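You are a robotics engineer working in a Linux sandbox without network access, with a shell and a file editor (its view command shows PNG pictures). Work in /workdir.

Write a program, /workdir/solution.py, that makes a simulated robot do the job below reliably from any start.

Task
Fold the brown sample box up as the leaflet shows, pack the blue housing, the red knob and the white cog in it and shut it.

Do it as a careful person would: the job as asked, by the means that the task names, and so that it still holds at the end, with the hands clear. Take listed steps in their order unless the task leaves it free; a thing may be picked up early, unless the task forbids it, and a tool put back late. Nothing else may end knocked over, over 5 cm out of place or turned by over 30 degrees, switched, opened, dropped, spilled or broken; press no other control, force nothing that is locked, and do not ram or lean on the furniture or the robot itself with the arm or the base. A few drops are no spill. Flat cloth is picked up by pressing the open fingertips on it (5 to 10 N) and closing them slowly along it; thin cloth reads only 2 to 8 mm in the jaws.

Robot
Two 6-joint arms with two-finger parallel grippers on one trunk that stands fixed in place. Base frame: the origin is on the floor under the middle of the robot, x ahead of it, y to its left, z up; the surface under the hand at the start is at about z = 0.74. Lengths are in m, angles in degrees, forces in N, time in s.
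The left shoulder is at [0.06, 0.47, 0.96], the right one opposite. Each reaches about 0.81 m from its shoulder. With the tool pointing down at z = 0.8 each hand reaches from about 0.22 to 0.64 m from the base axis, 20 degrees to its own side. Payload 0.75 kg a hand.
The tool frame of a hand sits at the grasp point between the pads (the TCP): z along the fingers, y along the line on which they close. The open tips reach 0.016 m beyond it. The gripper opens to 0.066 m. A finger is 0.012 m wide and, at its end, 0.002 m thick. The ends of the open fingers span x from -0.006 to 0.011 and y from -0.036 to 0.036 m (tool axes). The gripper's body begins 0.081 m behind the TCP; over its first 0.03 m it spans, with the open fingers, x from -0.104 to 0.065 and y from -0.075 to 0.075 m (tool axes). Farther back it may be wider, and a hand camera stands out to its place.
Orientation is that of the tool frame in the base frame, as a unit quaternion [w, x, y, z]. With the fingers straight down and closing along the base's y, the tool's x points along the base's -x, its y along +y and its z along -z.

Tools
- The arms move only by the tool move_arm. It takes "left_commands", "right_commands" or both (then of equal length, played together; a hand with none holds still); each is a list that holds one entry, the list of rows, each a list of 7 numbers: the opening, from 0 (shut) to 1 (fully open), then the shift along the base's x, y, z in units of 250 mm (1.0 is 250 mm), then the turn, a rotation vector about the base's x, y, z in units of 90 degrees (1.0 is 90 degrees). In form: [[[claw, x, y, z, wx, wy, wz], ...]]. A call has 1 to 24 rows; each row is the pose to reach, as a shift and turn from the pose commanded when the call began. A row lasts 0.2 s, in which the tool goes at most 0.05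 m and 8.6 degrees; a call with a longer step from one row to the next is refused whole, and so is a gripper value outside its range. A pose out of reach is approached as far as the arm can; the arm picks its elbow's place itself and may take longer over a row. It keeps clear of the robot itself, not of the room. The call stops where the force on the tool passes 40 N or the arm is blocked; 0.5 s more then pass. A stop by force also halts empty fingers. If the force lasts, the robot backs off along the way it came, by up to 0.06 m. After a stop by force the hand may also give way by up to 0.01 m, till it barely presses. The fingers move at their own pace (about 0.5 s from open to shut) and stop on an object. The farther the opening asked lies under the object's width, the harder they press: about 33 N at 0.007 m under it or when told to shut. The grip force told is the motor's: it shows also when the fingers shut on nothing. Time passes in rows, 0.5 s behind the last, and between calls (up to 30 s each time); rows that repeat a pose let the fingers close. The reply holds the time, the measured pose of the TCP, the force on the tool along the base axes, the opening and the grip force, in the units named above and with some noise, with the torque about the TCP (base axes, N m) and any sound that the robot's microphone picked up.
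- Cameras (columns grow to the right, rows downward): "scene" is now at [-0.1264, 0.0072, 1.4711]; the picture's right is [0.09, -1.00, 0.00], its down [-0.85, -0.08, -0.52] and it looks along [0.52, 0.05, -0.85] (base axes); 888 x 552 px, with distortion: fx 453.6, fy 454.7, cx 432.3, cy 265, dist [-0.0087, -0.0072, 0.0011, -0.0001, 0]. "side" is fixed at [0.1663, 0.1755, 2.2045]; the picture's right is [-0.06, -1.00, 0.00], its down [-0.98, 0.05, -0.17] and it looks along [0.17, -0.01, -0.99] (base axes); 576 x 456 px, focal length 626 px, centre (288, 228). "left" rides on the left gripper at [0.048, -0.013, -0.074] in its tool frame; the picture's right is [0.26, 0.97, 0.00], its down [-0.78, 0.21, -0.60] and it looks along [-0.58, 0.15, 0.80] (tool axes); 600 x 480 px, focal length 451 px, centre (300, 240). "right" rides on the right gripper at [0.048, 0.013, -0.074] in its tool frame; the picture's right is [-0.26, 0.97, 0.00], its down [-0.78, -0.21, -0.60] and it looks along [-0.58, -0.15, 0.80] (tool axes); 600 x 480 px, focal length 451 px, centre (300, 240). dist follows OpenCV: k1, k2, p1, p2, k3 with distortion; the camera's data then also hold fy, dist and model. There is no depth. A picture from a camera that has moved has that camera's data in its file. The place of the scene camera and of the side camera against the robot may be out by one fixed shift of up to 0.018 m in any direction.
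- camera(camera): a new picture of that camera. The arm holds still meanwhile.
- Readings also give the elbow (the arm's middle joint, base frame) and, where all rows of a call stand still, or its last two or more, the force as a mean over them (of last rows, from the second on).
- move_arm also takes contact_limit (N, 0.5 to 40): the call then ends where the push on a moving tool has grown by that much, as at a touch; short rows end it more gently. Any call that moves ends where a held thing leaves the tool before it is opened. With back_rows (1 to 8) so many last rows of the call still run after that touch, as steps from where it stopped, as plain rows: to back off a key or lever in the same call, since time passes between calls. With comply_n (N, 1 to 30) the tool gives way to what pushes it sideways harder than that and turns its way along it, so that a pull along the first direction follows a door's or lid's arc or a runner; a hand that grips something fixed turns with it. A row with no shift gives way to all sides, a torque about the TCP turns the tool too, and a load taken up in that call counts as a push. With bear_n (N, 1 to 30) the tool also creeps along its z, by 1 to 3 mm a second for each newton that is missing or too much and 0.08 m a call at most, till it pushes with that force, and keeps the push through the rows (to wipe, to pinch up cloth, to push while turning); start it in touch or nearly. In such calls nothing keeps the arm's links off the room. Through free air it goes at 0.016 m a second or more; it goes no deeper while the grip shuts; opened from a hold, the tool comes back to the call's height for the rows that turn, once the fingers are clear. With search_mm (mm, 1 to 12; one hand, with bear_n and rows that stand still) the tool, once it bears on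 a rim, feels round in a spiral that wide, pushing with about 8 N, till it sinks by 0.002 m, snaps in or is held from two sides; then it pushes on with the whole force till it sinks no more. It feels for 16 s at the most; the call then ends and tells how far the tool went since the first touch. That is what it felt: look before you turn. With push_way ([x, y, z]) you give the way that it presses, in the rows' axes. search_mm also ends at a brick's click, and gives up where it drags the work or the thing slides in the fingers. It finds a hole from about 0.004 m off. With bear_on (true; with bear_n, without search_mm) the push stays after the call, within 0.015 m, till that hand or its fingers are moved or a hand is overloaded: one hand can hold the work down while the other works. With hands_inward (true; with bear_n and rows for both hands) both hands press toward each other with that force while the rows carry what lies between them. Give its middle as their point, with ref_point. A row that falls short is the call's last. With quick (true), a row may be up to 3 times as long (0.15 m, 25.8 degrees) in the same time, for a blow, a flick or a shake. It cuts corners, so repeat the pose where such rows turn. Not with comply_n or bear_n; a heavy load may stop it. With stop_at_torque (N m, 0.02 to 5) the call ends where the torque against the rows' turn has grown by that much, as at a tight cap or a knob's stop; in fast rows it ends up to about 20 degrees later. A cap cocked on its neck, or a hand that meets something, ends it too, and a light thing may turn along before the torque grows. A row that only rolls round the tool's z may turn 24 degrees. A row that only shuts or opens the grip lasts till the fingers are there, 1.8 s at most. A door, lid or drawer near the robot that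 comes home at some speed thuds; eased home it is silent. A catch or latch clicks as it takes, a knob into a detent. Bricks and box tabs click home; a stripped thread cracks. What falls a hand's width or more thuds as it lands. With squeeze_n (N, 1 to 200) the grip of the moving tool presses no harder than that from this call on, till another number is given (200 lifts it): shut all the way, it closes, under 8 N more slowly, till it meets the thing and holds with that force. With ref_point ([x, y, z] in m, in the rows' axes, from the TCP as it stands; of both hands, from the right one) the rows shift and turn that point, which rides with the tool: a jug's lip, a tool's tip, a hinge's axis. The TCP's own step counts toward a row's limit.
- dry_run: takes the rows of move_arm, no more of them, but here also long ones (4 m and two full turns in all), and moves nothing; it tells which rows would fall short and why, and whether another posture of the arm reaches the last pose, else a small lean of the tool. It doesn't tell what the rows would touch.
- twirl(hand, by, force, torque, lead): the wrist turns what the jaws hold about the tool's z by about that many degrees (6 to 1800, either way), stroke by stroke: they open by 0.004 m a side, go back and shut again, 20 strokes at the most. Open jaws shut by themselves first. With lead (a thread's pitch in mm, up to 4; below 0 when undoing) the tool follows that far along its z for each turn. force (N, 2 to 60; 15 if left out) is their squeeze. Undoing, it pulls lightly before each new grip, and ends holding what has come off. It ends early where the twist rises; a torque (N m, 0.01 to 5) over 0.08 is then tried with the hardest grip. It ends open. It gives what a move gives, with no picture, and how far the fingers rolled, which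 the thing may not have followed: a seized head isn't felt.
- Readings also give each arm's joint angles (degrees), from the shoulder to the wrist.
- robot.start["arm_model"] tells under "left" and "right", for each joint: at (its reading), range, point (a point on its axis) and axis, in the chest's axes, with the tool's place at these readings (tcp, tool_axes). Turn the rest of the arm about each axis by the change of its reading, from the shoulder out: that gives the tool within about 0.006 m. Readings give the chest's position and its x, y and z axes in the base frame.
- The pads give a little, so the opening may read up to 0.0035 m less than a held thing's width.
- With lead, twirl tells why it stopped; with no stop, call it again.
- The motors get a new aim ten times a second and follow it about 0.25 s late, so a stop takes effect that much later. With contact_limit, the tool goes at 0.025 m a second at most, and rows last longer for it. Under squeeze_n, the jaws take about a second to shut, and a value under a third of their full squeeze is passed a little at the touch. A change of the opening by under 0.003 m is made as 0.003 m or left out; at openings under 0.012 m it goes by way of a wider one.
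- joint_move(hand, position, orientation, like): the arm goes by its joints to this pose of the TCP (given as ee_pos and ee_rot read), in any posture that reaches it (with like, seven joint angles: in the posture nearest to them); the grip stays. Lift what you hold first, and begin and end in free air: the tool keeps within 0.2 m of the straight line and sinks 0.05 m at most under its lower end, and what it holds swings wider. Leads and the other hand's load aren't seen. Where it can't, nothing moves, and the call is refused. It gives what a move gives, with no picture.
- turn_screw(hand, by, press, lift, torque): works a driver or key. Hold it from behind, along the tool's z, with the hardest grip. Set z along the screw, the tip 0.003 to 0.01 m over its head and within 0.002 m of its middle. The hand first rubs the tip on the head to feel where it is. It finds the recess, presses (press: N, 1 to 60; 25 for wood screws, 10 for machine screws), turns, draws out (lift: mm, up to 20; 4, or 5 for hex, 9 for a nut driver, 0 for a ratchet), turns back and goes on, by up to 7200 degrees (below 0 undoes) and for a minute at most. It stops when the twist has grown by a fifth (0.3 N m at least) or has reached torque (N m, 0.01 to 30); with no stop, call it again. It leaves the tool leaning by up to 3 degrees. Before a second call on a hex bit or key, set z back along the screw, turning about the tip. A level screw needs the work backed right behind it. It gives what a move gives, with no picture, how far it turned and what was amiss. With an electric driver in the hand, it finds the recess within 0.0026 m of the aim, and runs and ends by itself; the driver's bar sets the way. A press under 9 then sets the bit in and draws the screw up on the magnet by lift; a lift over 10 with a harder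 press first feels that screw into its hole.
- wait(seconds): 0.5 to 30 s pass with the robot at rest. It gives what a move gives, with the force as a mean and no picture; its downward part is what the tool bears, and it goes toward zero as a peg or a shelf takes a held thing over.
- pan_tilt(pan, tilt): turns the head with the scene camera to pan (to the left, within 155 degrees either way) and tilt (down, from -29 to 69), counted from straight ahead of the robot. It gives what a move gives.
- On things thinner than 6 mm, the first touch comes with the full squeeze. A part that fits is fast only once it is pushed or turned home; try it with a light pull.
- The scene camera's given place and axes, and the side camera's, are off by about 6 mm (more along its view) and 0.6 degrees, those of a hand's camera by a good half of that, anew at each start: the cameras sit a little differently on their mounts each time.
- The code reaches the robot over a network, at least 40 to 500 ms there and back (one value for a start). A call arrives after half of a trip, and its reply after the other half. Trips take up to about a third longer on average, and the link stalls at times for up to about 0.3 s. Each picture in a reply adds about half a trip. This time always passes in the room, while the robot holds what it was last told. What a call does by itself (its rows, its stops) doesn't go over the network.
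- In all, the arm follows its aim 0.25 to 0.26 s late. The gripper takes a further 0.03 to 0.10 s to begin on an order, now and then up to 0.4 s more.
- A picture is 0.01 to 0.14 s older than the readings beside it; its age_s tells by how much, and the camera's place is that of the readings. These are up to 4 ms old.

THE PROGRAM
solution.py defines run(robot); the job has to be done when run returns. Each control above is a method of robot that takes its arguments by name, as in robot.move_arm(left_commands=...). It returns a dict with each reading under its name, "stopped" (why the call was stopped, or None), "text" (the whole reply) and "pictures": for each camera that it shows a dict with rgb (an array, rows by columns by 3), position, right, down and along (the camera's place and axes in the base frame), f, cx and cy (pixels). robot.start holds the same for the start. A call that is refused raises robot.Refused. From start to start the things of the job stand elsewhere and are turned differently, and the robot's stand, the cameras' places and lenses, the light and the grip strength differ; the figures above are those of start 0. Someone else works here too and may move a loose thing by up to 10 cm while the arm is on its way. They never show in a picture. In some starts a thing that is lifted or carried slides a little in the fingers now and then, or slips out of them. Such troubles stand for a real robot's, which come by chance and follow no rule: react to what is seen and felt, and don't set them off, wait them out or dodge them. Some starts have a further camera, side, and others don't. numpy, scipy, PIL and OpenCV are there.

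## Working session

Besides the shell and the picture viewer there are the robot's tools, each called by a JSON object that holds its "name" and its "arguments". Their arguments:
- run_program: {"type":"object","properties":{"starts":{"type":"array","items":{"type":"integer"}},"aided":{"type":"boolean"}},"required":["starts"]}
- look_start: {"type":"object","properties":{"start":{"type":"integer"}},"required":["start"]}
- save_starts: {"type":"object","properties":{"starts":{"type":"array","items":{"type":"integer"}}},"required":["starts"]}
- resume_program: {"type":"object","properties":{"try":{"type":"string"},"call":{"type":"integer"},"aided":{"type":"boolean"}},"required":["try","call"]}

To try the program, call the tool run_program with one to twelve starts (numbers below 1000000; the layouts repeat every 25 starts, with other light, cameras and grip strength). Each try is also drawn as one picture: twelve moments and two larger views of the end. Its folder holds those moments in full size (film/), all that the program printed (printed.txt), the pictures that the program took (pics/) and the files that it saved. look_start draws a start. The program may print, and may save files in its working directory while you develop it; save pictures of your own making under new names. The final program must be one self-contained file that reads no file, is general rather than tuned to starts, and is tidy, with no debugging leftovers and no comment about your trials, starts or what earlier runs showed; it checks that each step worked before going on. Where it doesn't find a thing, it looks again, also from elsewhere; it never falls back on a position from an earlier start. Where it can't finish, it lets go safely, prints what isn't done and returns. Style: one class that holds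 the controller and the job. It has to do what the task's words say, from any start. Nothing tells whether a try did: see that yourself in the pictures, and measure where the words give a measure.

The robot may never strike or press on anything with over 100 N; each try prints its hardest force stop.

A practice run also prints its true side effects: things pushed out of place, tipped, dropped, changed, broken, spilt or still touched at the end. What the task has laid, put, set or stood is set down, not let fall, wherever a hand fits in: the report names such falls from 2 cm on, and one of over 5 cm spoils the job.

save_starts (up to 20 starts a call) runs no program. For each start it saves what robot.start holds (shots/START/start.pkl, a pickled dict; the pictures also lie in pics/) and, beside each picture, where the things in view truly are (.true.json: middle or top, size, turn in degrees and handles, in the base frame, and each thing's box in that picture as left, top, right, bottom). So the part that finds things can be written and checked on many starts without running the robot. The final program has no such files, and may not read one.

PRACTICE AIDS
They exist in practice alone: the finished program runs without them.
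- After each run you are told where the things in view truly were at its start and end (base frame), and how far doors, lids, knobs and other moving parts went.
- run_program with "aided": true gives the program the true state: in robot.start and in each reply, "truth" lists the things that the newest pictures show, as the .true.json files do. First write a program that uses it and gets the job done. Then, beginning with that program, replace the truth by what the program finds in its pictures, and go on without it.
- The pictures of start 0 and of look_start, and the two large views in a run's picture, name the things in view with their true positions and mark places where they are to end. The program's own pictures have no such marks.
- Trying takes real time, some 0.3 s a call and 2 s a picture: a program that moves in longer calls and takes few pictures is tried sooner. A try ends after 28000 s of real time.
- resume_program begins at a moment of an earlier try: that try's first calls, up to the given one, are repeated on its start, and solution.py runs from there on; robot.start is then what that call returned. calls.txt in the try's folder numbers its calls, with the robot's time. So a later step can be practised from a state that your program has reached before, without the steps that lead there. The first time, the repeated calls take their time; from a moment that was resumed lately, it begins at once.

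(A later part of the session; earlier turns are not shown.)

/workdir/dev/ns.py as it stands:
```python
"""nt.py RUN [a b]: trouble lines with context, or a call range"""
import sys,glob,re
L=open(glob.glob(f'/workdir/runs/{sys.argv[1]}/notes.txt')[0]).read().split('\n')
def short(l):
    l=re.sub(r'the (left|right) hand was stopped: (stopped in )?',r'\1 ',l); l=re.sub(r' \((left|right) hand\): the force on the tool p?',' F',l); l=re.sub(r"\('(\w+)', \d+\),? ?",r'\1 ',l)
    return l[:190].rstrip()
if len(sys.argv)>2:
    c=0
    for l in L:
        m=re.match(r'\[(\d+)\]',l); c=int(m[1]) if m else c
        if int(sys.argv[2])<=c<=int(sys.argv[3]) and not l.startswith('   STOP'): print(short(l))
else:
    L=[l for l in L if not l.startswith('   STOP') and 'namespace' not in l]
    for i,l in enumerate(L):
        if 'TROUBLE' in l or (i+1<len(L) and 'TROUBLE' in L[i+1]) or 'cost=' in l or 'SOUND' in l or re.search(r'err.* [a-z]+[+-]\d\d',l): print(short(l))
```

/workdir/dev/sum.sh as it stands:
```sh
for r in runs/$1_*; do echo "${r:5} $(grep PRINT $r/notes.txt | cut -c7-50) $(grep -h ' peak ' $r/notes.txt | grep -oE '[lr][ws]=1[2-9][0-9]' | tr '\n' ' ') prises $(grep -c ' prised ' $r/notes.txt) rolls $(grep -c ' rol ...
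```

{"name": "run_program", "arguments": {"starts": [100,101,102,104,105,107,108,110], "aided": true}}

```text
start 100: the program ran to its end; ended at 1611 s after 856 calls; force stops 0; side effects: none; picture: runs/083_start100/film.png
truly, at the start (base frame, m): brown sample box middle [0.43, 0.012, 0.741], turned 21.0 degrees; blue housing middle [0.398, 0.533, 0.75], turned 168.0 degrees; brown sample box inside top [0.429, 0.014, 0.743], turned 21.0 degrees; red knob middle [0.351, -0.314, 0.75], turned -62.0 degrees; white cog middle [0.512, -0.243, 0.75], turned -19.0 degrees; brown sample box left front ear middle [0.358, -0.13, 0.741], turned to -0.0 degrees (shut 90.0, open 0.0); brown sample box inner wall middle [0.49, -0.144, 0.741], turned to -0.0 degrees (shut 90.0, open 0.0); brown sample box wall top middle [0.479, -0.117, 0.741], turned to -0.0 degrees (shut 90.0, open 0.0); brown sample box front wall middle [0.469, -0.089, 0.741], turned to -0.0 degrees (shut 90.0, open 0.0); brown sample box back wall middle [0.391, 0.113, 0.741], turned to -0.0 degrees (shut 90.0, open 0.0); brown sample box left back ear middle [0.281, 0.07, 0.741], turned to 0.0 degrees (shut 90.0, open 0.0); brown sample box lid middle [0.354, 0.21, 0.741], turned to 0.0 degrees (shut 90.0, open 0.0); brown sample box left lid wing middle [0.252, 0.174, 0.741], turned to 0.0 degrees (shut 90.0, open 0.0); brown sample box left side middle [0.319, -0.03, 0.741], turned to 0.0 degrees (shut 90.0, open 0.0); brown sample box right back ear middle [0.501, 0.155, 0.741], turned to 0.0 degrees (shut 90.0, open 0.0); brown sample box right lid wing middle [0.453, 0.251, 0.741], turned to 0.0 degrees (shut 90.0, open 0.0)
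truly, at the end (base frame, m): brown sample box middle [0.39, -0.048, 0.741], turned -2.0 degrees; blue housing middle [0.39, -0.013, 0.753], turned 124.0 degrees; brown sample box inside top [0.39, -0.046, 0.743], turned -2.0 degrees; red knob middle [0.43, -0.081, 0.753], turned -45.0 degrees; white cog middle [0.347, -0.079, 0.753], turned 10.0 degrees; spacer tube middle [0.275, -0.707, 0.828], turned -90.0 degrees; trimmed frame middle [0.467, -0.676, 0.815], turned 179.0 degrees; spacer tube middle [0.275, -0.767, 0.828], turned -90.0 degrees; trimmed frame middle [0.451, -0.744, 0.815], turned -1.0 degrees; peg board middle [0.275, -0.737, 0.76], turned -90.0 degrees; brown sample box wall top middle [0.388, -0.126, 0.795], turned to 79.8 degrees (shut 90.0, open 0.0); brown sample box left front ear middle [0.326, -0.125, 0.768], turned to 89.6 degrees (shut 90.0, open 0.0); brown sample box front wall middle [0.388, -0.13, 0.768], turned to 89.6 degrees (shut 90.0, open 0.0); brown sample box inner wall middle [0.388, -0.123, 0.77], turned to 99.3 degrees (shut 90.0, open 0.0); brown sample box lid flap middle [0.388, -0.118, 0.767], turned to 85.6 degrees (shut 90.0, open 0.0); brown sample box right front ear middle [0.45, -0.128, 0.768], turned to 89.6 degrees (shut 90.0, open 0.0)
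truly, parts that move: brown sample box left front ear turns from 90 (shut) to 0 (open) degrees: -0 at the start, -74.5 to 145.4 on the way, 89.6 at the end; brown sample box inner wall turns from 90 (shut) to 0 (open) degrees: -0 at the start, -0 to 113.1 on the way, 99.3 at the end; brown sample box wall top turns from 90 (shut) to 0 (open) degrees: -0 at the start, -0 to 97.5 on the way, 79.8 at the end; brown sample box front wall turns from 90 (shut) to 0 (open) degrees: -0 at the start, -0.1 to 90.5 on the way, 89.6 at the end; brown sample box back wall turns from 90 (shut) to 0 (open) degrees: -0 at the start, -0.8 to 90.5 on the way, 87.8 at the end; brown sample box left back ear turns from 90 (shut) to 0 (open) degrees: 0 at the start, -74.5 to 147.5 on the way, 89.5 at the end; brown sample box lid turns from 90 (shut) to 0 (open) degrees: 0 at the start, -0.6 to 94.2 on the way, 94.2 at the end; brown sample box left lid wing turns from 90 (shut) to 0 (open) degrees: 0 at the start, 0 to 166.9 on the way, 99 at the end

start 101: the program ran to its end; ended at 597 s after 208 calls; force stops 0; side effects: none; picture: runs/083_start101/film.png
truly, at the start (base frame, m): brown sample box middle [0.462, -0.085, 0.741], turned -2.0 degrees; blue housing middle [0.407, 0.352, 0.75], turned -175.0 degrees; brown sample box inside top [0.462, -0.084, 0.743], turned -2.0 degrees; red knob middle [0.304, -0.275, 0.75], turned 104.0 degrees; white cog middle [0.641, -0.3, 0.75], turned 158.0 degrees; brown sample box inner wall middle [0.455, -0.253, 0.741], turned to -0.0 degrees (shut 90.0, open 0.0); brown sample box wall top middle [0.456, -0.223, 0.741], turned to -0.0 degrees (shut 90.0, open 0.0); brown sample box front wall middle [0.458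, -0.193, 0.741], turned to -0.0 degrees (shut 90.0, open 0.0); brown sample box left back ear middle [0.348, 0.027, 0.741], turned to 0.0 degrees (shut 90.0, open 0.0); brown sample box right front ear middle [0.575, -0.198, 0.741], turned to -0.0 degrees (shut 90.0, open 0.0); brown sample box left lid wing middle [0.363, 0.134, 0.741], turned to 0.0 degrees (shut 90.0, open 0.0); brown sample box left front ear middle [0.34, -0.188, 0.741], turned to -0.0 degrees (shut 90.0, open 0.0); brown sample box left side middle [0.344, -0.08, 0.741], turned to 0.0 degrees (shut 90.0, open 0.0); brown sample box lid middle [0.471, 0.126, 0.741], turned to 0.0 degrees (shut 90.0, open 0.0); brown sample box back wall middle [0.466, 0.023, 0.741], turned to -0.0 degrees (shut 90.0, open 0.0); brown sample box right side middle [0.58, -0.09, 0.741], turned to 0.0 degrees (shut 90.0, open 0.0)
truly, at the end (base frame, m): brown sample box middle [0.461, -0.087, 0.742], turned -2.0 degrees; blue housing middle [0.407, 0.352, 0.75], turned -175.0 degrees; brown sample box inside top [0.461, -0.085, 0.743], turned -2.0 degrees; red knob middle [0.304, -0.275, 0.75], turned 104.0 degrees; white cog middle [0.641, -0.3, 0.75], turned 158.0 degrees; spacer tube middle [0.325, -0.757, 0.828], turned -90.0 degrees; brown sample box inner wall middle [0.454, -0.254, 0.742], turned to -0.0 degrees (shut 90.0, open 0.0); brown sample box left front ear middle [0.338, -0.189, 0.742], turned to 0.0 degrees (shut 90.0, open 0.0); brown sample box wall top middle [0.455, -0.225, 0.742], turned to -0.0 degrees (shut 90.0, open 0.0); brown sample box lid flap middle [0.473, 0.223, 0.741], turned to 0.0 degrees (shut 90.0, open 0.0); trimmed frame middle [0.517, -0.726, 0.815], turned 179.0 degrees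; brown sample box front wall middle [0.456, -0.195, 0.742], turned to 0.0 degrees (shut 90.0, open 0.0); spacer tube middle [0.325, -0.817, 0.828], turned -90.0 degrees; brown sample box left lid wing middle [0.362, 0.132, 0.742], turned to -0.0 degrees (shut 90.0, open 0.0); peg board middle [0.325, -0.787, 0.76], turned -90.0 degrees; trimmed frame middle [0.501, -0.794, 0.815], turned -1.0 degrees
truly, parts that move: brown sample box inner wall turns from 90 (shut) to 0 (open) degrees: -0 at the start, -0 to -0 on the way, -0 at the end; brown sample box wall top turns from 90 (shut) to 0 (open) degrees: -0 at the start, -0 to -0 on the way, -0 at the end; brown sample box front wall turns from 90 (shut) to 0 (open) degrees: -0 at the start, -0 to -0 on the way, 0 at the end; brown sample box left back ear turns from 90 (shut) to 0 (open) degrees: 0 at the start, 0 to 0 on the way, 0 at the end; brown sample box right front ear turns from 90 (shut) to 0 (open) degrees: -0 at the start, -0 to -0 on the way, 0 at the end; brown sample box left lid wing turns from 90 (shut) to 0 (open) degrees: 0 at the start, 0 to 0 on the way, -0 at the end; brown sample box left front ear turns from 90 (shut) to 0 (open) degrees: -0 at the start, -0 to -0 on the way, 0 at the end; brown sample box left side turns from 90 (shut) to 0 (open) degrees: 0 at the start, 0 to 0 on the way, 0 at the end

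start 102: the program ran to its end; ended at 1494 s after 818 calls; force stops 0; side effects: none; picture: runs/083_start102/film.png
truly, at the start (base frame, m): brown sample box middle [0.385, 0.042, 0.741], turned 155.0 degrees; blue housing middle [0.336, 0.352, 0.75], turned -116.0 degrees; brown sample box inside top [0.385, 0.041, 0.743], turned 155.0 degrees; red knob middle [0.58, -0.29, 0.75], turned 176.0 degrees; white cog middle [0.477, -0.19, 0.75], turned 164.0 degrees; brown sample box left lid wing middle [0.393, -0.197, 0.741], turned to 0.0 degrees (shut 90.0, open 0.0); brown sample box right side middle [0.278, 0.092, 0.741], turned to -0.0 degrees (shut 90.0, open 0.0); brown sample box lid middle [0.297, -0.15, 0.741], turned to -0.0 degrees (shut 90.0, open 0.0); brown sample box right front ear middle [0.323, 0.189, 0.741], turned to -0.0 degrees (shut 90.0, open 0.0); brown sample box front wall middle [0.431, 0.141, 0.741], turned to -0.0 degrees (shut 90.0, open 0.0); brown sample box lid flap middle [0.256, -0.239, 0.741], turned to 0.0 degrees (shut 90.0, open 0.0); brown sample box left back ear middle [0.448, -0.105, 0.741], turned to 0.0 degrees (shut 90.0, open 0.0); brown sample box wall top middle [0.443, 0.168, 0.741], turned to -0.0 degrees (shut 90.0, open 0.0); brown sample box back wall middle [0.34, -0.056, 0.741], turned to -0.0 degrees (shut 90.0, open 0.0); brown sample box right back ear middle [0.233, -0.006, 0.741], turned to 0.0 degrees (shut 90.0, open 0.0); brown sample box inner wall middle [0.455, 0.195, 0.741], turned to -0.0 degrees (shut 90.0, open 0.0)
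truly, at the end (base frame, m): brown sample box middle [0.376, 0.035, 0.741], turned 180.0 degrees; blue housing middle [0.376, 0.007, 0.753], turned 126.0 degrees; red knob middle [0.333, 0.064, 0.753], turned -120.0 degrees; white cog middle [0.422, 0.066, 0.753], turned 130.0 degrees; spacer tube middle [0.325, -0.757, 0.828], turned -90.0 degrees; trimmed frame middle [0.517, -0.726, 0.815], turned 179.0 degrees; brown sample box wall top middle [0.376, 0.113, 0.795], turned to 78.6 degrees (shut 90.0, open 0.0); brown sample box right front ear middle [0.314, 0.113, 0.768], turned to 89.6 degrees (shut 90.0, open 0.0); spacer tube middle [0.325, -0.817, 0.828], turned -90.0 degrees; brown sample box front wall middle [0.376, 0.116, 0.768], turned to 89.6 degrees (shut 90.0, open 0.0); brown sample box inner wall middle [0.376, 0.109, 0.77], turned to 100.4 degrees (shut 90.0, open 0.0); brown sample box lid flap middle [0.376, 0.105, 0.769], turned to 86.2 degrees (shut 90.0, open 0.0); peg board middle [0.325, -0.787, 0.76], turned -90.0 degrees; brown sample box left front ear middle [0.438, 0.113, 0.768], turned to 89.6 degrees (shut 90.0, open 0.0); trimmed frame middle [0.501, -0.794, 0.815], turned -1.0 degrees
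truly, parts that move: brown sample box left lid wing turns from 90 (shut) to 0 (open) degrees: 0 at the start, 0 to 170.6 on the way, 101 at the end; brown sample box right side turns from 90 (shut) to 0 (open) degrees: -0 at the start, -0 to 160 on the way, 90 at the end; brown sample box lid turns from 90 (shut) to 0 (open) degrees: -0 at the start, -0.5 to 93.6 on the way, 93.6 at the end; brown sample box right front ear turns from 90 (shut) to 0 (open) degrees: -0 at the start, -75.5 to 145.5 on the way, 89.6 at the end; brown sample box front wall turns from 90 (shut) to 0 (open) degrees: -0 at the start, -0 to 90.5 on the way, 89.6 at the end; brown sample box lid flap turns from 90 (shut) to 0 (open) degrees: 0 at the start, 0 to 116.2 on the way, 86.2 at the end; brown sample box left back ear turns from 90 (shut) to 0 (open) degrees: 0 at the start, -62.3 to 150.8 on the way, 89.5 at the end; brown sample box wall top turns from 90 (shut) to 0 (open) degrees: -0 at the start, -0 to 98 on the way, 78.6 at the end

start 104: the program ran to its end; ended at 1814 s after 906 calls; force stops 0; side effects: none; picture: runs/083_start104/film.png
truly, at the start (base frame, m): brown sample box middle [0.435, -0.02, 0.741], turned -2.0 degrees; blue housing middle [0.62, 0.39, 0.75], turned 100.0 degrees; brown sample box inside top [0.435, -0.019, 0.743], turned -2.0 degrees; red knob middle [0.516, -0.27, 0.75], turned -91.0 degrees; white cog middle [0.295, -0.218, 0.75], turned -129.0 degrees; brown sample box wall top middle [0.43, -0.158, 0.741], turned to -0.0 degrees (shut 90.0, open 0.0); brown sample box inner wall middle [0.429, -0.188, 0.741], turned to -0.0 degrees (shut 90.0, open 0.0); brown sample box front wall middle [0.431, -0.129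, 0.741], turned to -0.0 degrees (shut 90.0, open 0.0); brown sample box left front ear middle [0.313, -0.124, 0.741], turned to -0.0 degrees (shut 90.0, open 0.0); brown sample box left side middle [0.317, -0.016, 0.741], turned to 0.0 degrees (shut 90.0, open 0.0); brown sample box right front ear middle [0.549, -0.132, 0.741], turned to -0.0 degrees (shut 90.0, open 0.0); brown sample box left back ear middle [0.321, 0.091, 0.741], turned to 0.0 degrees (shut 90.0, open 0.0); brown sample box back wall middle [0.438, 0.088, 0.741], turned to -0.0 degrees (shut 90.0, open 0.0); brown sample box left lid wing middle [0.335, 0.198, 0.741], turned to 0.0 degrees (shut 90.0, open 0.0); brown sample box right side middle [0.553, -0.024, 0.741], turned to 0.0 degrees (shut 90.0, open 0.0); brown sample box lid middle [0.442, 0.191, 0.741], turned to 0.0 degrees (shut 90.0, open 0.0)
truly, at the end (base frame, m): brown sample box middle [0.379, -0.046, 0.741], turned 0.0 degrees; blue housing middle [0.38, -0.01, 0.753], turned 124.0 degrees; brown sample box inside top [0.379, -0.044, 0.743], turned 0.0 degrees; white cog middle [0.335, -0.072, 0.755], turned -118.0 degrees; spacer tube middle [0.325, -0.757, 0.828], turned -90.0 degrees; trimmed frame middle [0.517, -0.726, 0.815], turned 179.0 degrees; brown sample box wall top middle [0.379, -0.125, 0.795], turned to 79.6 degrees (shut 90.0, open 0.0); brown sample box left front ear middle [0.317, -0.125, 0.768], turned to 89.6 degrees (shut 90.0, open 0.0); brown sample box front wall middle [0.379, -0.128, 0.768], turned to 89.6 degrees (shut 90.0, open 0.0); spacer tube middle [0.325, -0.817, 0.828], turned -90.0 degrees; brown sample box inner wall middle [0.379, -0.121, 0.77], turned to 99.5 degrees (shut 90.0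, open 0.0); brown sample box lid flap middle [0.379, -0.116, 0.767], turned to 85.5 degrees (shut 90.0, open 0.0); peg board middle [0.325, -0.787, 0.76], turned -90.0 degrees; brown sample box right front ear middle [0.441, -0.124, 0.768], turned to 89.6 degrees (shut 90.0, open 0.0); trimmed frame middle [0.501, -0.794, 0.815], turned -1.0 degrees
truly, parts that move: brown sample box wall top turns from 90 (shut) to 0 (open) degrees: -0 at the start, -0 to 97.1 on the way, 79.6 at the end; brown sample box inner wall turns from 90 (shut) to 0 (open) degrees: -0 at the start, -0 to 113.7 on the way, 99.5 at the end; brown sample box front wall turns from 90 (shut) to 0 (open) degrees: -0 at the start, -0 to 90.5 on the way, 89.6 at the end; brown sample box left front ear turns from 90 (shut) to 0 (open) degrees: -0 at the start, -74.7 to 145.8 on the way, 89.6 at the end; brown sample box left side turns from 90 (shut) to 0 (open) degrees: 0 at the start, 0 to 159.8 on the way, 89.6 at the end; brown sample box right front ear turns from 90 (shut) to 0 (open) degrees: -0 at the start, -71.6 to 146.6 on the way, 89.6 at the end; brown sample box left back ear turns from 90 (shut) to 0 (open) degrees: 0 at the start, -74.6 to 150.6 on the way, 89.6 at the end; brown sample box back wall turns from 90 (shut) to 0 (open) degrees: -0 at the start, -1.1 to 90.5 on the way, 87.8 at the end

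start 105: the program ran to its end; ended at 1674 s after 903 calls; force stops 0; side effects: none; picture: runs/083_start105/film.png
truly, at the start (base frame, m): brown sample box middle [0.345, 0.166, 0.741], turned 177.0 degrees; blue housing middle [0.366, 0.492, 0.75], turned 118.0 degrees; brown sample box inside top [0.345, 0.164, 0.743], turned 177.0 degrees; red knob middle [0.263, -0.318, 0.75], turned -59.0 degrees; white cog middle [0.483, -0.263, 0.75], turned -102.0 degrees; brown sample box lid middle [0.335, -0.045, 0.741], turned to 0.0 degrees (shut 90.0, open 0.0); brown sample box lid flap middle [0.331, -0.143, 0.741], turned to 0.0 degrees (shut 90.0, open 0.0); brown sample box left lid wing middle [0.442, -0.053, 0.741], turned to 0.0 degrees (shut 90.0, open 0.0); brown sample box right lid wing middle [0.228, -0.043, 0.741], turned to 0.0 degrees (shut 90.0, open 0.0); brown sample box back wall middle [0.34, 0.058, 0.741], turned to -0.0 degrees (shut 90.0, open 0.0); brown sample box front wall middle [0.35, 0.274, 0.741], turned to -0.0 degrees (shut 90.0, open 0.0); brown sample box left back ear middle [0.458, 0.053, 0.741], turned to 0.0 degrees (shut 90.0, open 0.0); brown sample box wall top middle [0.351, 0.304, 0.741], turned to -0.0 degrees (shut 90.0, open 0.0); brown sample box right back ear middle [0.222, 0.064, 0.741], turned to 0.0 degrees (shut 90.0, open 0.0); brown sample box left side middle [0.463, 0.161, 0.741], turned to 0.0 degrees (shut 90.0, open 0.0); brown sample box inner wall middle [0.352, 0.334, 0.741], turned to -0.0 degrees (shut 90.0, open 0.0)
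truly, at the end (base frame, m): brown sample box middle [0.378, 0.045, 0.741], turned 178.0 degrees; brown sample box inside top [0.378, 0.043, 0.743], turned 178.0 degrees; red knob middle [0.335, 0.069, 0.753], turned -130.0 degrees; spacer tube middle [0.275, -0.707, 0.828], turned -90.0 degrees; trimmed frame middle [0.467, -0.676, 0.815], turned 179.0 degrees; spacer tube middle [0.275, -0.767, 0.828], turned -90.0 degrees; trimmed frame middle [0.451, -0.744, 0.815], turned -1.0 degrees; peg board middle [0.275, -0.737, 0.76], turned -90.0 degrees; brown sample box wall top middle [0.38, 0.123, 0.795], turned to 79.0 degrees (shut 90.0, open 0.0); brown sample box right front ear middle [0.317, 0.125, 0.768], turned to 89.6 degrees (shut 90.0, open 0.0); brown sample box front wall middle [0.38, 0.127, 0.768], turned to 89.6 degrees (shut 90.0, open 0.0); brown sample box inner wall middle [0.38, 0.119, 0.77], turned to 100.1 degrees (shut 90.0, open 0.0); brown sample box lid flap middle [0.379, 0.115, 0.768], turned to 86.7 degrees (shut 90.0, open 0.0); brown sample box left front ear middle [0.442, 0.122, 0.768], turned to 89.6 degrees (shut 90.0, open 0.0); trimmed frame middle [0.469, -0.812, 0.815], turned -179.0 degrees
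truly, parts that move: brown sample box lid turns from 90 (shut) to 0 (open) degrees: 0 at the start, -0.5 to 93.2 on the way, 93.2 at the end; brown sample box lid flap turns from 90 (shut) to 0 (open) degrees: 0 at the start, 0 to 108.2 on the way, 86.7 at the end; brown sample box left lid wing turns from 90 (shut) to 0 (open) degrees: 0 at the start, 0 to 172 on the way, 101.3 at the end; brown sample box right lid wing turns from 90 (shut) to 0 (open) degrees: 0 at the start, 0 to 163.4 on the way, 96.8 at the end; brown sample box back wall turns from 90 (shut) to 0 (open) degrees: -0 at the start, -0.9 to 90.4 on the way, 88.6 at the end; brown sample box front wall turns from 90 (shut) to 0 (open) degrees: -0 at the start, -0.7 to 90.5 on the way, 89.6 at the end; brown sample box left back ear turns from 90 (shut) to 0 (open) degrees: 0 at the start, -73.3 to 148.6 on the way, 89.5 at the end; brown sample box wall top turns from 90 (shut) to 0 (open) degrees: -0 at the start, -0 to 97.7 on the way, 79 at the end

start 107: the program ran to its end; ended at 1704 s after 937 calls; force stops 0; side effects: none; picture: runs/083_start107/film.png
truly, at the start (base frame, m): brown sample box middle [0.368, 0.075, 0.741], turned 16.0 degrees; blue housing middle [0.308, 0.486, 0.75], turned 42.0 degrees; brown sample box inside top [0.367, 0.077, 0.743], turned 16.0 degrees; red knob middle [0.38, -0.238, 0.75], turned -160.0 degrees; white cog middle [0.311, -0.189, 0.75], turned 61.0 degrees; brown sample box left front ear middle [0.285, -0.061, 0.741], turned to -0.0 degrees (shut 90.0, open 0.0); brown sample box back wall middle [0.337, 0.179, 0.741], turned to -0.0 degrees (shut 90.0, open 0.0); brown sample box lid middle [0.308, 0.278, 0.741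], turned to 0.0 degrees (shut 90.0, open 0.0); brown sample box right back ear middle [0.451, 0.211, 0.741], turned to 0.0 degrees (shut 90.0, open 0.0); brown sample box left side middle [0.254, 0.042, 0.741], turned to 0.0 degrees (shut 90.0, open 0.0); brown sample box right lid wing middle [0.411, 0.311, 0.741], turned to 0.0 degrees (shut 90.0, open 0.0); brown sample box front wall middle [0.398, -0.029, 0.741], turned to -0.0 degrees (shut 90.0, open 0.0); brown sample box wall top middle [0.406, -0.058, 0.741], turned to -0.0 degrees (shut 90.0, open 0.0); brown sample box inner wall middle [0.415, -0.086, 0.741], turned to -0.0 degrees (shut 90.0, open 0.0); brown sample box left back ear middle [0.224, 0.145, 0.741], turned to 0.0 degrees (shut 90.0, open 0.0); brown sample box left lid wing middle [0.204, 0.251, 0.741], turned to 0.0 degrees (shut 90.0, open 0.0)
truly, at the end (base frame, m): brown sample box middle [0.379, -0.024, 0.741], turned 1.0 degrees; blue housing middle [0.226, 0.29, 0.75], turned 158.0 degrees; brown sample box inside top [0.379, -0.022, 0.743], turned 1.0 degrees; red knob middle [0.505, -0.391, 0.75], turned 162.0 degrees; white cog middle [0.387, -0.42, 0.75], turned 23.0 degrees; trimmed frame middle [0.417, -0.626, 0.815], turned 179.0 degrees; brown sample box lid flap middle [0.375, 0.281, 0.784], turned to 17.9 degrees (shut 90.0, open 0.0); spacer tube middle [0.225, -0.657, 0.828], turned -90.0 degrees; trimmed frame middle [0.401, -0.694, 0.815], turned -1.0 degrees; spacer tube middle [0.225, -0.717, 0.828], turned -90.0 degrees; brown sample box left lid wing middle [0.293, 0.185, 0.781], turned to 101.1 degrees (shut 90.0, open 0.0); peg board middle [0.225, -0.687, 0.76], turned -90.0 degrees; brown sample box lid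 middle [0.376, 0.186, 0.76], turned to 4.3 degrees (shut 90.0, open 0.0); brown sample box right lid wing middle [0.459, 0.187, 0.781], turned to 100.4 degrees (shut 90.0, open 0.0); trimmed frame middle [0.419, -0.762, 0.815], turned -179.0 degrees; brown sample box wall top middle [0.38, -0.102, 0.795], turned to 78.7 degrees (shut 90.0, open 0.0)
truly, parts that move: brown sample box left front ear turns from 90 (shut) to 0 (open) degrees: -0 at the start, -72.4 to 145.5 on the way, 89.6 at the end; brown sample box back wall turns from 90 (shut) to 0 (open) degrees: -0 at the start, -0.9 to 90.5 on the way, 5.9 at the end; brown sample box lid turns from 90 (shut) to 0 (open) degrees: 0 at the start, -0.7 to 17.7 on the way, 4.3 at the end; brown sample box right back ear turns from 90 (shut) to 0 (open) degrees: 0 at the start, -72.5 to 149.8 on the way, 87.4 at the end; brown sample box left side turns from 90 (shut) to 0 (open) degrees: 0 at the start, 0 to 159 on the way, 89.6 at the end; brown sample box right lid wing turns from 90 (shut) to 0 (open) degrees: 0 at the start, 0 to 172 on the way, 100.4 at the end; brown sample box front wall turns from 90 (shut) to 0 (open) degrees: -0 at the start, -0 to 90.5 on the way, 89.6 at the end; brown sample box wall top turns from 90 (shut) to 0 (open) degrees: -0 at the start, -0 to 98 on the way, 78.7 at the end

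start 108: the program ran to its end; ended at 1555 s after 853 calls; force stops 0; side effects: none; picture: runs/083_start108/film.png
truly, at the start (base frame, m): brown sample box middle [0.338, -0.052, 0.741], turned 21.0 degrees; blue housing middle [0.426, 0.357, 0.75], turned -70.0 degrees; brown sample box inside top [0.337, -0.051, 0.743], turned 21.0 degrees; red knob middle [0.426, -0.307, 0.75], turned -67.0 degrees; white cog middle [0.389, -0.455, 0.75], turned 59.0 degrees; brown sample box back wall middle [0.298, 0.049, 0.741], turned to -0.0 degrees (shut 90.0, open 0.0); brown sample box right back ear middle [0.409, 0.091, 0.741], turned to 0.0 degrees (shut 90.0, open 0.0); brown sample box lid middle [0.261, 0.144, 0.741], turned to -0.0 degrees (shut 90.0, open 0.0); brown sample box right lid wing middle [0.36, 0.187, 0.741], turned to 0.0 degrees (shut 90.0, open 0.0); brown sample box right side middle [0.448, -0.009, 0.741], turned to -0.0 degrees (shut 90.0, open 0.0); brown sample box inner wall middle [0.399, -0.208, 0.741], turned to -0.0 degrees (shut 90.0, open 0.0); brown sample box wall top middle [0.388, -0.181, 0.741], turned to -0.0 degrees (shut 90.0, open 0.0); brown sample box left front ear middle [0.267, -0.195, 0.741], turned to -0.0 degrees (shut 90.0, open 0.0); brown sample box front wall middle [0.377, -0.153, 0.741], turned to -0.0 degrees (shut 90.0, open 0.0); brown sample box left back ear middle [0.189, 0.005, 0.741], turned to 0.0 degrees (shut 90.0, open 0.0); brown sample box left lid wing middle [0.16, 0.109, 0.741], turned to 0.0 degrees (shut 90.0, open 0.0)
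truly, at the end (base frame, m): brown sample box middle [0.385, -0.056, 0.741], turned -2.0 degrees; blue housing middle [0.381, -0.017, 0.753], turned -54.0 degrees; red knob middle [0.425, -0.083, 0.753], turned -42.0 degrees; white cog middle [0.34, -0.084, 0.753], turned 112.0 degrees; spacer tube middle [0.275, -0.757, 0.828], turned -90.0 degrees; trimmed frame middle [0.467, -0.726, 0.815], turned 179.0 degrees; brown sample box wall top middle [0.383, -0.134, 0.795], turned to 82.2 degrees (shut 90.0, open 0.0); brown sample box left front ear middle [0.32, -0.132, 0.768], turned to 89.6 degrees (shut 90.0, open 0.0); brown sample box lid flap middle [0.383, -0.125, 0.788], turned to 91.2 degrees (shut 90.0, open 0.0); brown sample box front wall middle [0.382, -0.137, 0.768], turned to 89.5 degrees (shut 90.0, open 0.0); brown sample box inner wall middle [0.383, -0.13, 0.769], turned to 96.9 degrees (shut 90.0, open 0.0); spacer tube middle [0.275, -0.817, 0.828], turned -90.0 degrees; brown sample box right front ear middle [0.445, -0.136, 0.768], turned to 89.6 degrees (shut 90.0, open 0.0); trimmed frame middle [0.451, -0.794, 0.815], turned -1.0 degrees; peg board middle [0.275, -0.787, 0.76], turned -90.0 degrees
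truly, parts that move: brown sample box back wall turns from 90 (shut) to 0 (open) degrees: -0 at the start, -1.1 to 90.5 on the way, 87.2 at the end; brown sample box right back ear turns from 90 (shut) to 0 (open) degrees: 0 at the start, -75.1 to 149 on the way, 89.5 at the end; brown sample box lid turns from 90 (shut) to 0 (open) degrees: -0 at the start, -0.5 to 89.1 on the way, 87 at the end; brown sample box right lid wing turns from 90 (shut) to 0 (open) degrees: 0 at the start, 0 to 172 on the way, 102.1 at the end; brown sample box right side turns from 90 (shut) to 0 (open) degrees: -0 at the start, -0 to 159.9 on the way, 90 at the end; brown sample box inner wall turns from 90 (shut) to 0 (open) degrees: -0 at the start, -0 to 115.2 on the way, 96.9 at the end; brown sample box wall top turns from 90 (shut) to 0 (open) degrees: -0 at the start, -0 to 97.7 on the way, 82.2 at the end; brown sample box left front ear turns from 90 (shut) to 0 (open) degrees: -0 at the start, -72.2 to 144.6 on the way, 89.6 at the end

start 110: the program ran to its end; ended at 1659 s after 894 calls; force stops 0; side effects: none; picture: runs/083_start110/film.png
truly, at the start (base frame, m): brown sample box middle [0.411, -0.118, 0.741], turned 8.0 degrees; blue housing middle [0.333, 0.333, 0.75], turned 149.0 degrees; brown sample box inside top [0.411, -0.117, 0.743], turned 8.0 degrees; red knob middle [0.674, -0.168, 0.75], turned -162.0 degrees; white cog middle [0.307, -0.316, 0.75], turned -13.0 degrees; brown sample box left front ear middle [0.31, -0.242, 0.741], turned to -0.0 degrees (shut 90.0, open 0.0); brown sample box front wall middle [0.427, -0.225, 0.741], turned to -0.0 degrees (shut 90.0, open 0.0); brown sample box wall top middle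 [0.431, -0.255, 0.741], turned to -0.0 degrees (shut 90.0, open 0.0); brown sample box inner wall middle [0.435, -0.284, 0.741], turned to -0.0 degrees (shut 90.0, open 0.0); brown sample box lid middle [0.38, 0.091, 0.741], turned to 0.0 degrees (shut 90.0, open 0.0); brown sample box left lid wing middle [0.273, 0.078, 0.741], turned to 0.0 degrees (shut 90.0, open 0.0); brown sample box lid flap middle [0.365, 0.188, 0.741], turned to 0.0 degrees (shut 90.0, open 0.0); brown sample box left side middle [0.294, -0.136, 0.741], turned to 0.0 degrees (shut 90.0, open 0.0); brown sample box back wall middle [0.395, -0.011, 0.741], turned to -0.0 degrees (shut 90.0, open 0.0); brown sample box left back ear middle [0.278, -0.029, 0.741], turned to 0.0 degrees (shut 90.0, open 0.0); brown sample box right lid wing middle [0.486, 0.11, 0.741], turned to 0.0 degrees (shut 90.0, open 0.0)
truly, at the end (base frame, m): brown sample box middle [0.381, -0.046, 0.741], turned -2.0 degrees; brown sample box inside top [0.381, -0.045, 0.743], turned -2.0 degrees; red knob middle [0.424, -0.076, 0.753], turned -101.0 degrees; white cog middle [0.338, -0.075, 0.753], turned 10.0 degrees; spacer tube middle [0.325, -0.757, 0.828], turned -90.0 degrees; brown sample box wall top middle [0.378, -0.125, 0.795], turned to 84.3 degrees (shut 90.0, open 0.0); brown sample box left front ear middle [0.315, -0.122, 0.768], turned to 89.6 degrees (shut 90.0, open 0.0); brown sample box front wall middle [0.378, -0.128, 0.768], turned to 89.5 degrees (shut 90.0, open 0.0); trimmed frame middle [0.517, -0.726, 0.815], turned 179.0 degrees; brown sample box inner wall middle [0.378, -0.121, 0.769], turned to 94.9 degrees (shut 90.0, open 0.0); brown sample box lid flap middle [0.378, -0.117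, 0.771], turned to 87.0 degrees (shut 90.0, open 0.0); spacer tube middle [0.325, -0.817, 0.828], turned -90.0 degrees; brown sample box right front ear middle [0.44, -0.127, 0.768], turned to 89.6 degrees (shut 90.0, open 0.0); peg board middle [0.325, -0.787, 0.76], turned -90.0 degrees; trimmed frame middle [0.501, -0.794, 0.815], turned -1.0 degrees
truly, parts that move: brown sample box left front ear turns from 90 (shut) to 0 (open) degrees: -0 at the start, -73.2 to 144.4 on the way, 89.6 at the end; brown sample box front wall turns from 90 (shut) to 0 (open) degrees: -0 at the start, -0 to 90.5 on the way, 89.5 at the end; brown sample box wall top turns from 90 (shut) to 0 (open) degrees: -0 at the start, -0 to 97.8 on the way, 84.3 at the end; brown sample box inner wall turns from 90 (shut) to 0 (open) degrees: -0 at the start, -1.5 to 109.6 on the way, 94.9 at the end; brown sample box lid turns from 90 (shut) to 0 (open) degrees: 0 at the start, -0.7 to 92.7 on the way, 92.7 at the end; brown sample box left lid wing turns from 90 (shut) to 0 (open) degrees: 0 at the start, 0 to 164.6 on the way, 97.6 at the end; brown sample box lid flap turns from 90 (shut) to 0 (open) degrees: 0 at the start, 0 to 119.8 on the way, 87 at the end; brown sample box left side turns from 90 (shut) to 0 (open) degrees: 0 at the start, 0 to 159.3 on the way, 89.6 at the end
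```

```bash
cd /workdir && bash dev/sum.sh 083; python3 dev/ns.py 083_start101 0 110 | cut -c1-200
```

```text
083_start100 The box is folded, packed and shut. rs=149 ls=160 lw=166 rw=172  prises 6 rolls 1 tucks 1
[99] TROUBLE  row 10 (right): the held thing left the tool; the commanded pose is n <fold_side bring make_room transfer carry> r:e
083_start101 Not done: fold one side, fold the other side  prises 0 rolls 0 tucks 0
[28] TROUBLE the box is not as it was seen <fold_side fold_flap lift prise reach_edge approach> l:e-1,0,-0 F6,-15,-7 w66 r:e-0,1,-
[53] TROUBLE the box is not as it was seen <fold_side fold_flap lift prise reach_edge approach> l:e1,-1,1 F-4,7,4 w66 r:e0,-0,-0 F
[78] TROUBLE the box is not as it was seen <fold_side fold_flap lift prise reach_edge approach> l:e1,-0,1 F-7,13,1 w66 r:e-1,-0,-0
[103] TROUBLE the box is not as it was seen <fold_side fold_flap lift prise reach_edge approach> l:e-0,1,-2 F-5,12,3 w66 r:e1,2,0 
[128] TROUBLE the box is not as it was seen <fold_side fold_flap lift prise reach_edge approach> l:e1,0,-0 F-6,10,3 w66 r:e1,0,0 F
[153] TROUBLE the box is not as it was seen <fold_side fold_flap lift prise reach_edge approach> l:e2,-0,1 F-7,13,2 w66 r:e1,-1,0 
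083_start102 The box is folded, packed and shut. rs=160 ls=149 lw=170 rw=163  prises 6 rolls 1 tucks 1
[682] TROUBLE the housing is not where it was seen <pack transfer> l:e-0,-1,-1 F-5,2,1 w66 @376,31,180 
083_start104 The box is folded, packed and shut. ls=160 rs=160 lw=162 rw=172  prises 7 rolls 1 tucks 1
[18] TROUBLE the cog is not where it was seen <fold_side square_up make_room transfer> r:e1,-1,1 F7,6,-4 w66 @435,-20,-2 
083_start105 The box is folded, packed and shut. ls=148 rs=159 ls=159 lw=172 rw=161  prises 6 rolls 1 tucks 1
083_start107 Not done: pack the housing, pack the knob, p rs=150 ls=158 lw=168 rw=172  prises 6 rolls 1 tucks 0
[123] TROUBLE the knob was not caught <fold_side bring make_room transfer> r:e-3,-2,-2 F8,4,-6 w0 @367,75,16 
[804] TROUBLE  row 5 (left): the held thing left the tool; the commanded pose is now <pack transfer carry> l:e0,0,0 F-6,2,0 w0 bw=
[898] TROUBLE the housing is not where it was seen <make_room transfer> l:e1,-0,-0 F-8,6,3 w66 @379,-24,1 
[907] TROUBLE the housing is not where it was seen <make_room transfer> l:e-0,0,-0 F-9,6,3 w66 @379,-24,1 
[916] TROUBLE the housing is not where it was seen <make_room transfer> l:e-1,-2,1 F8,-4,-6 w66 @379,-24,1 
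[925] TROUBLE the housing is not where it was seen <make_room transfer> l:e-0,-1,1 F11,-7,-4 w66 @379,-24,1 
083_start108 The box is folded, packed and shut. rs=160 ls=158 lw=164 rw=172  prises 6 rolls 1 tucks 1
083_start110 The box is folded, packed and shut. ls=159 rs=148 lw=164 rw=172  prises 6 rolls 1 tucks 1
   item housing scene [-13.  -2.] [0.41 0.35 0.75]
   item cog scene [-13.   2.] [ 0.64 -0.3   0.75]
[6] survey @462,-85,-2 err -13,1,-0.2  w0.03
[8] look l:e0,-4,-0 F-6,6,3 w66 @462,-85,-2 err 3,4,-0.2  w0.16
[13] survey @462,-85,-2 err 5,5,-0.2  w0.03
[14] survey @462,-85,-2 err 5,5,-0.2  w0.03
== 1 [14] find the box
[23] floor 1.4 at 0/6 right r:e1,1,1 F-7,-4,10 w0 @462,-85,-2
[24] held r:e-0,1,-0 F0,1,22 w0 @462,-85,-2
[28] look l:e-1,0,-0 F6,-15,-7 w66 r:e-0,1,-0 F3,3,15 w0 @462,-85,-2 err 3,5,-0.0  w0.27
[28] TROUBLE the box is not as it was seen <fold_side fold_flap lift prise reach_edge approach> l:e-1,0,-0 F6,-15,-7 w66 r:e-0,1,-0 F3,3,15 w0 @462,-85,-2
[37] survey @462,-86,-2 err 4,6,-0.1  w0.03
[47] floor 1.5 at 0/6 right r:e2,2,2 F-5,-4,10 w0 @462,-86,-2
[48] held r:e1,-0,-0 F-5,-4,25 w0 @462,-86,-2
[53] look l:e1,-1,1 F-4,7,4 w66 r:e0,-0,-0 F-0,1,16 w0 @461,-86,-2 err 5,6,-0.1  w0.26
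[53] TROUBLE the box is not as it was seen <fold_side fold_flap lift prise reach_edge approach> l:e1,-1,1 F-4,7,4 w66 r:e0,-0,-0 F-0,1,16 w0 @461,-86,-2
[62] survey @461,-86,-2 err 5,5,-0.1  w0.03
[72] floor 1.7 at 0/6 right r:e1,1,2 F-6,-3,12 w0 @461,-86,-2
[73] held r:e-1,0,-0 F-0,0,20 w0 @461,-86,-2
[78] look l:e1,-0,1 F-7,13,1 w66 r:e-1,-0,-0 F7,5,13 w0 @461,-86,-2 err 5,6,0.1  w0.27
[78] TROUBLE the box is not as it was seen <fold_side fold_flap lift prise reach_edge approach> l:e1,-0,1 F-7,13,1 w66 r:e-1,-0,-0 F7,5,13 w0 @461,-86,-2
[87] survey @461,-86,-2 err 5,5,0.0  w0.03
[97] floor 1.1 at 0/6 right r:e1,3,1 F-7,-5,12 w0 @461,-86,-2
[98] held r:e1,2,-0 F-2,-3,22 w0 @461,-86,-2
[103] look l:e-0,1,-2 F-5,12,3 w66 r:e1,2,0 F1,2,14 w0 @461,-86,-2 err 5,5,0.0  w0.28
[103] TROUBLE the box is not as it was seen <fold_side fold_flap lift prise reach_edge approach> l:e-0,1,-2 F-5,12,3 w66 r:e1,2,0 F1,2,14 w0 @461,-86,-2
```

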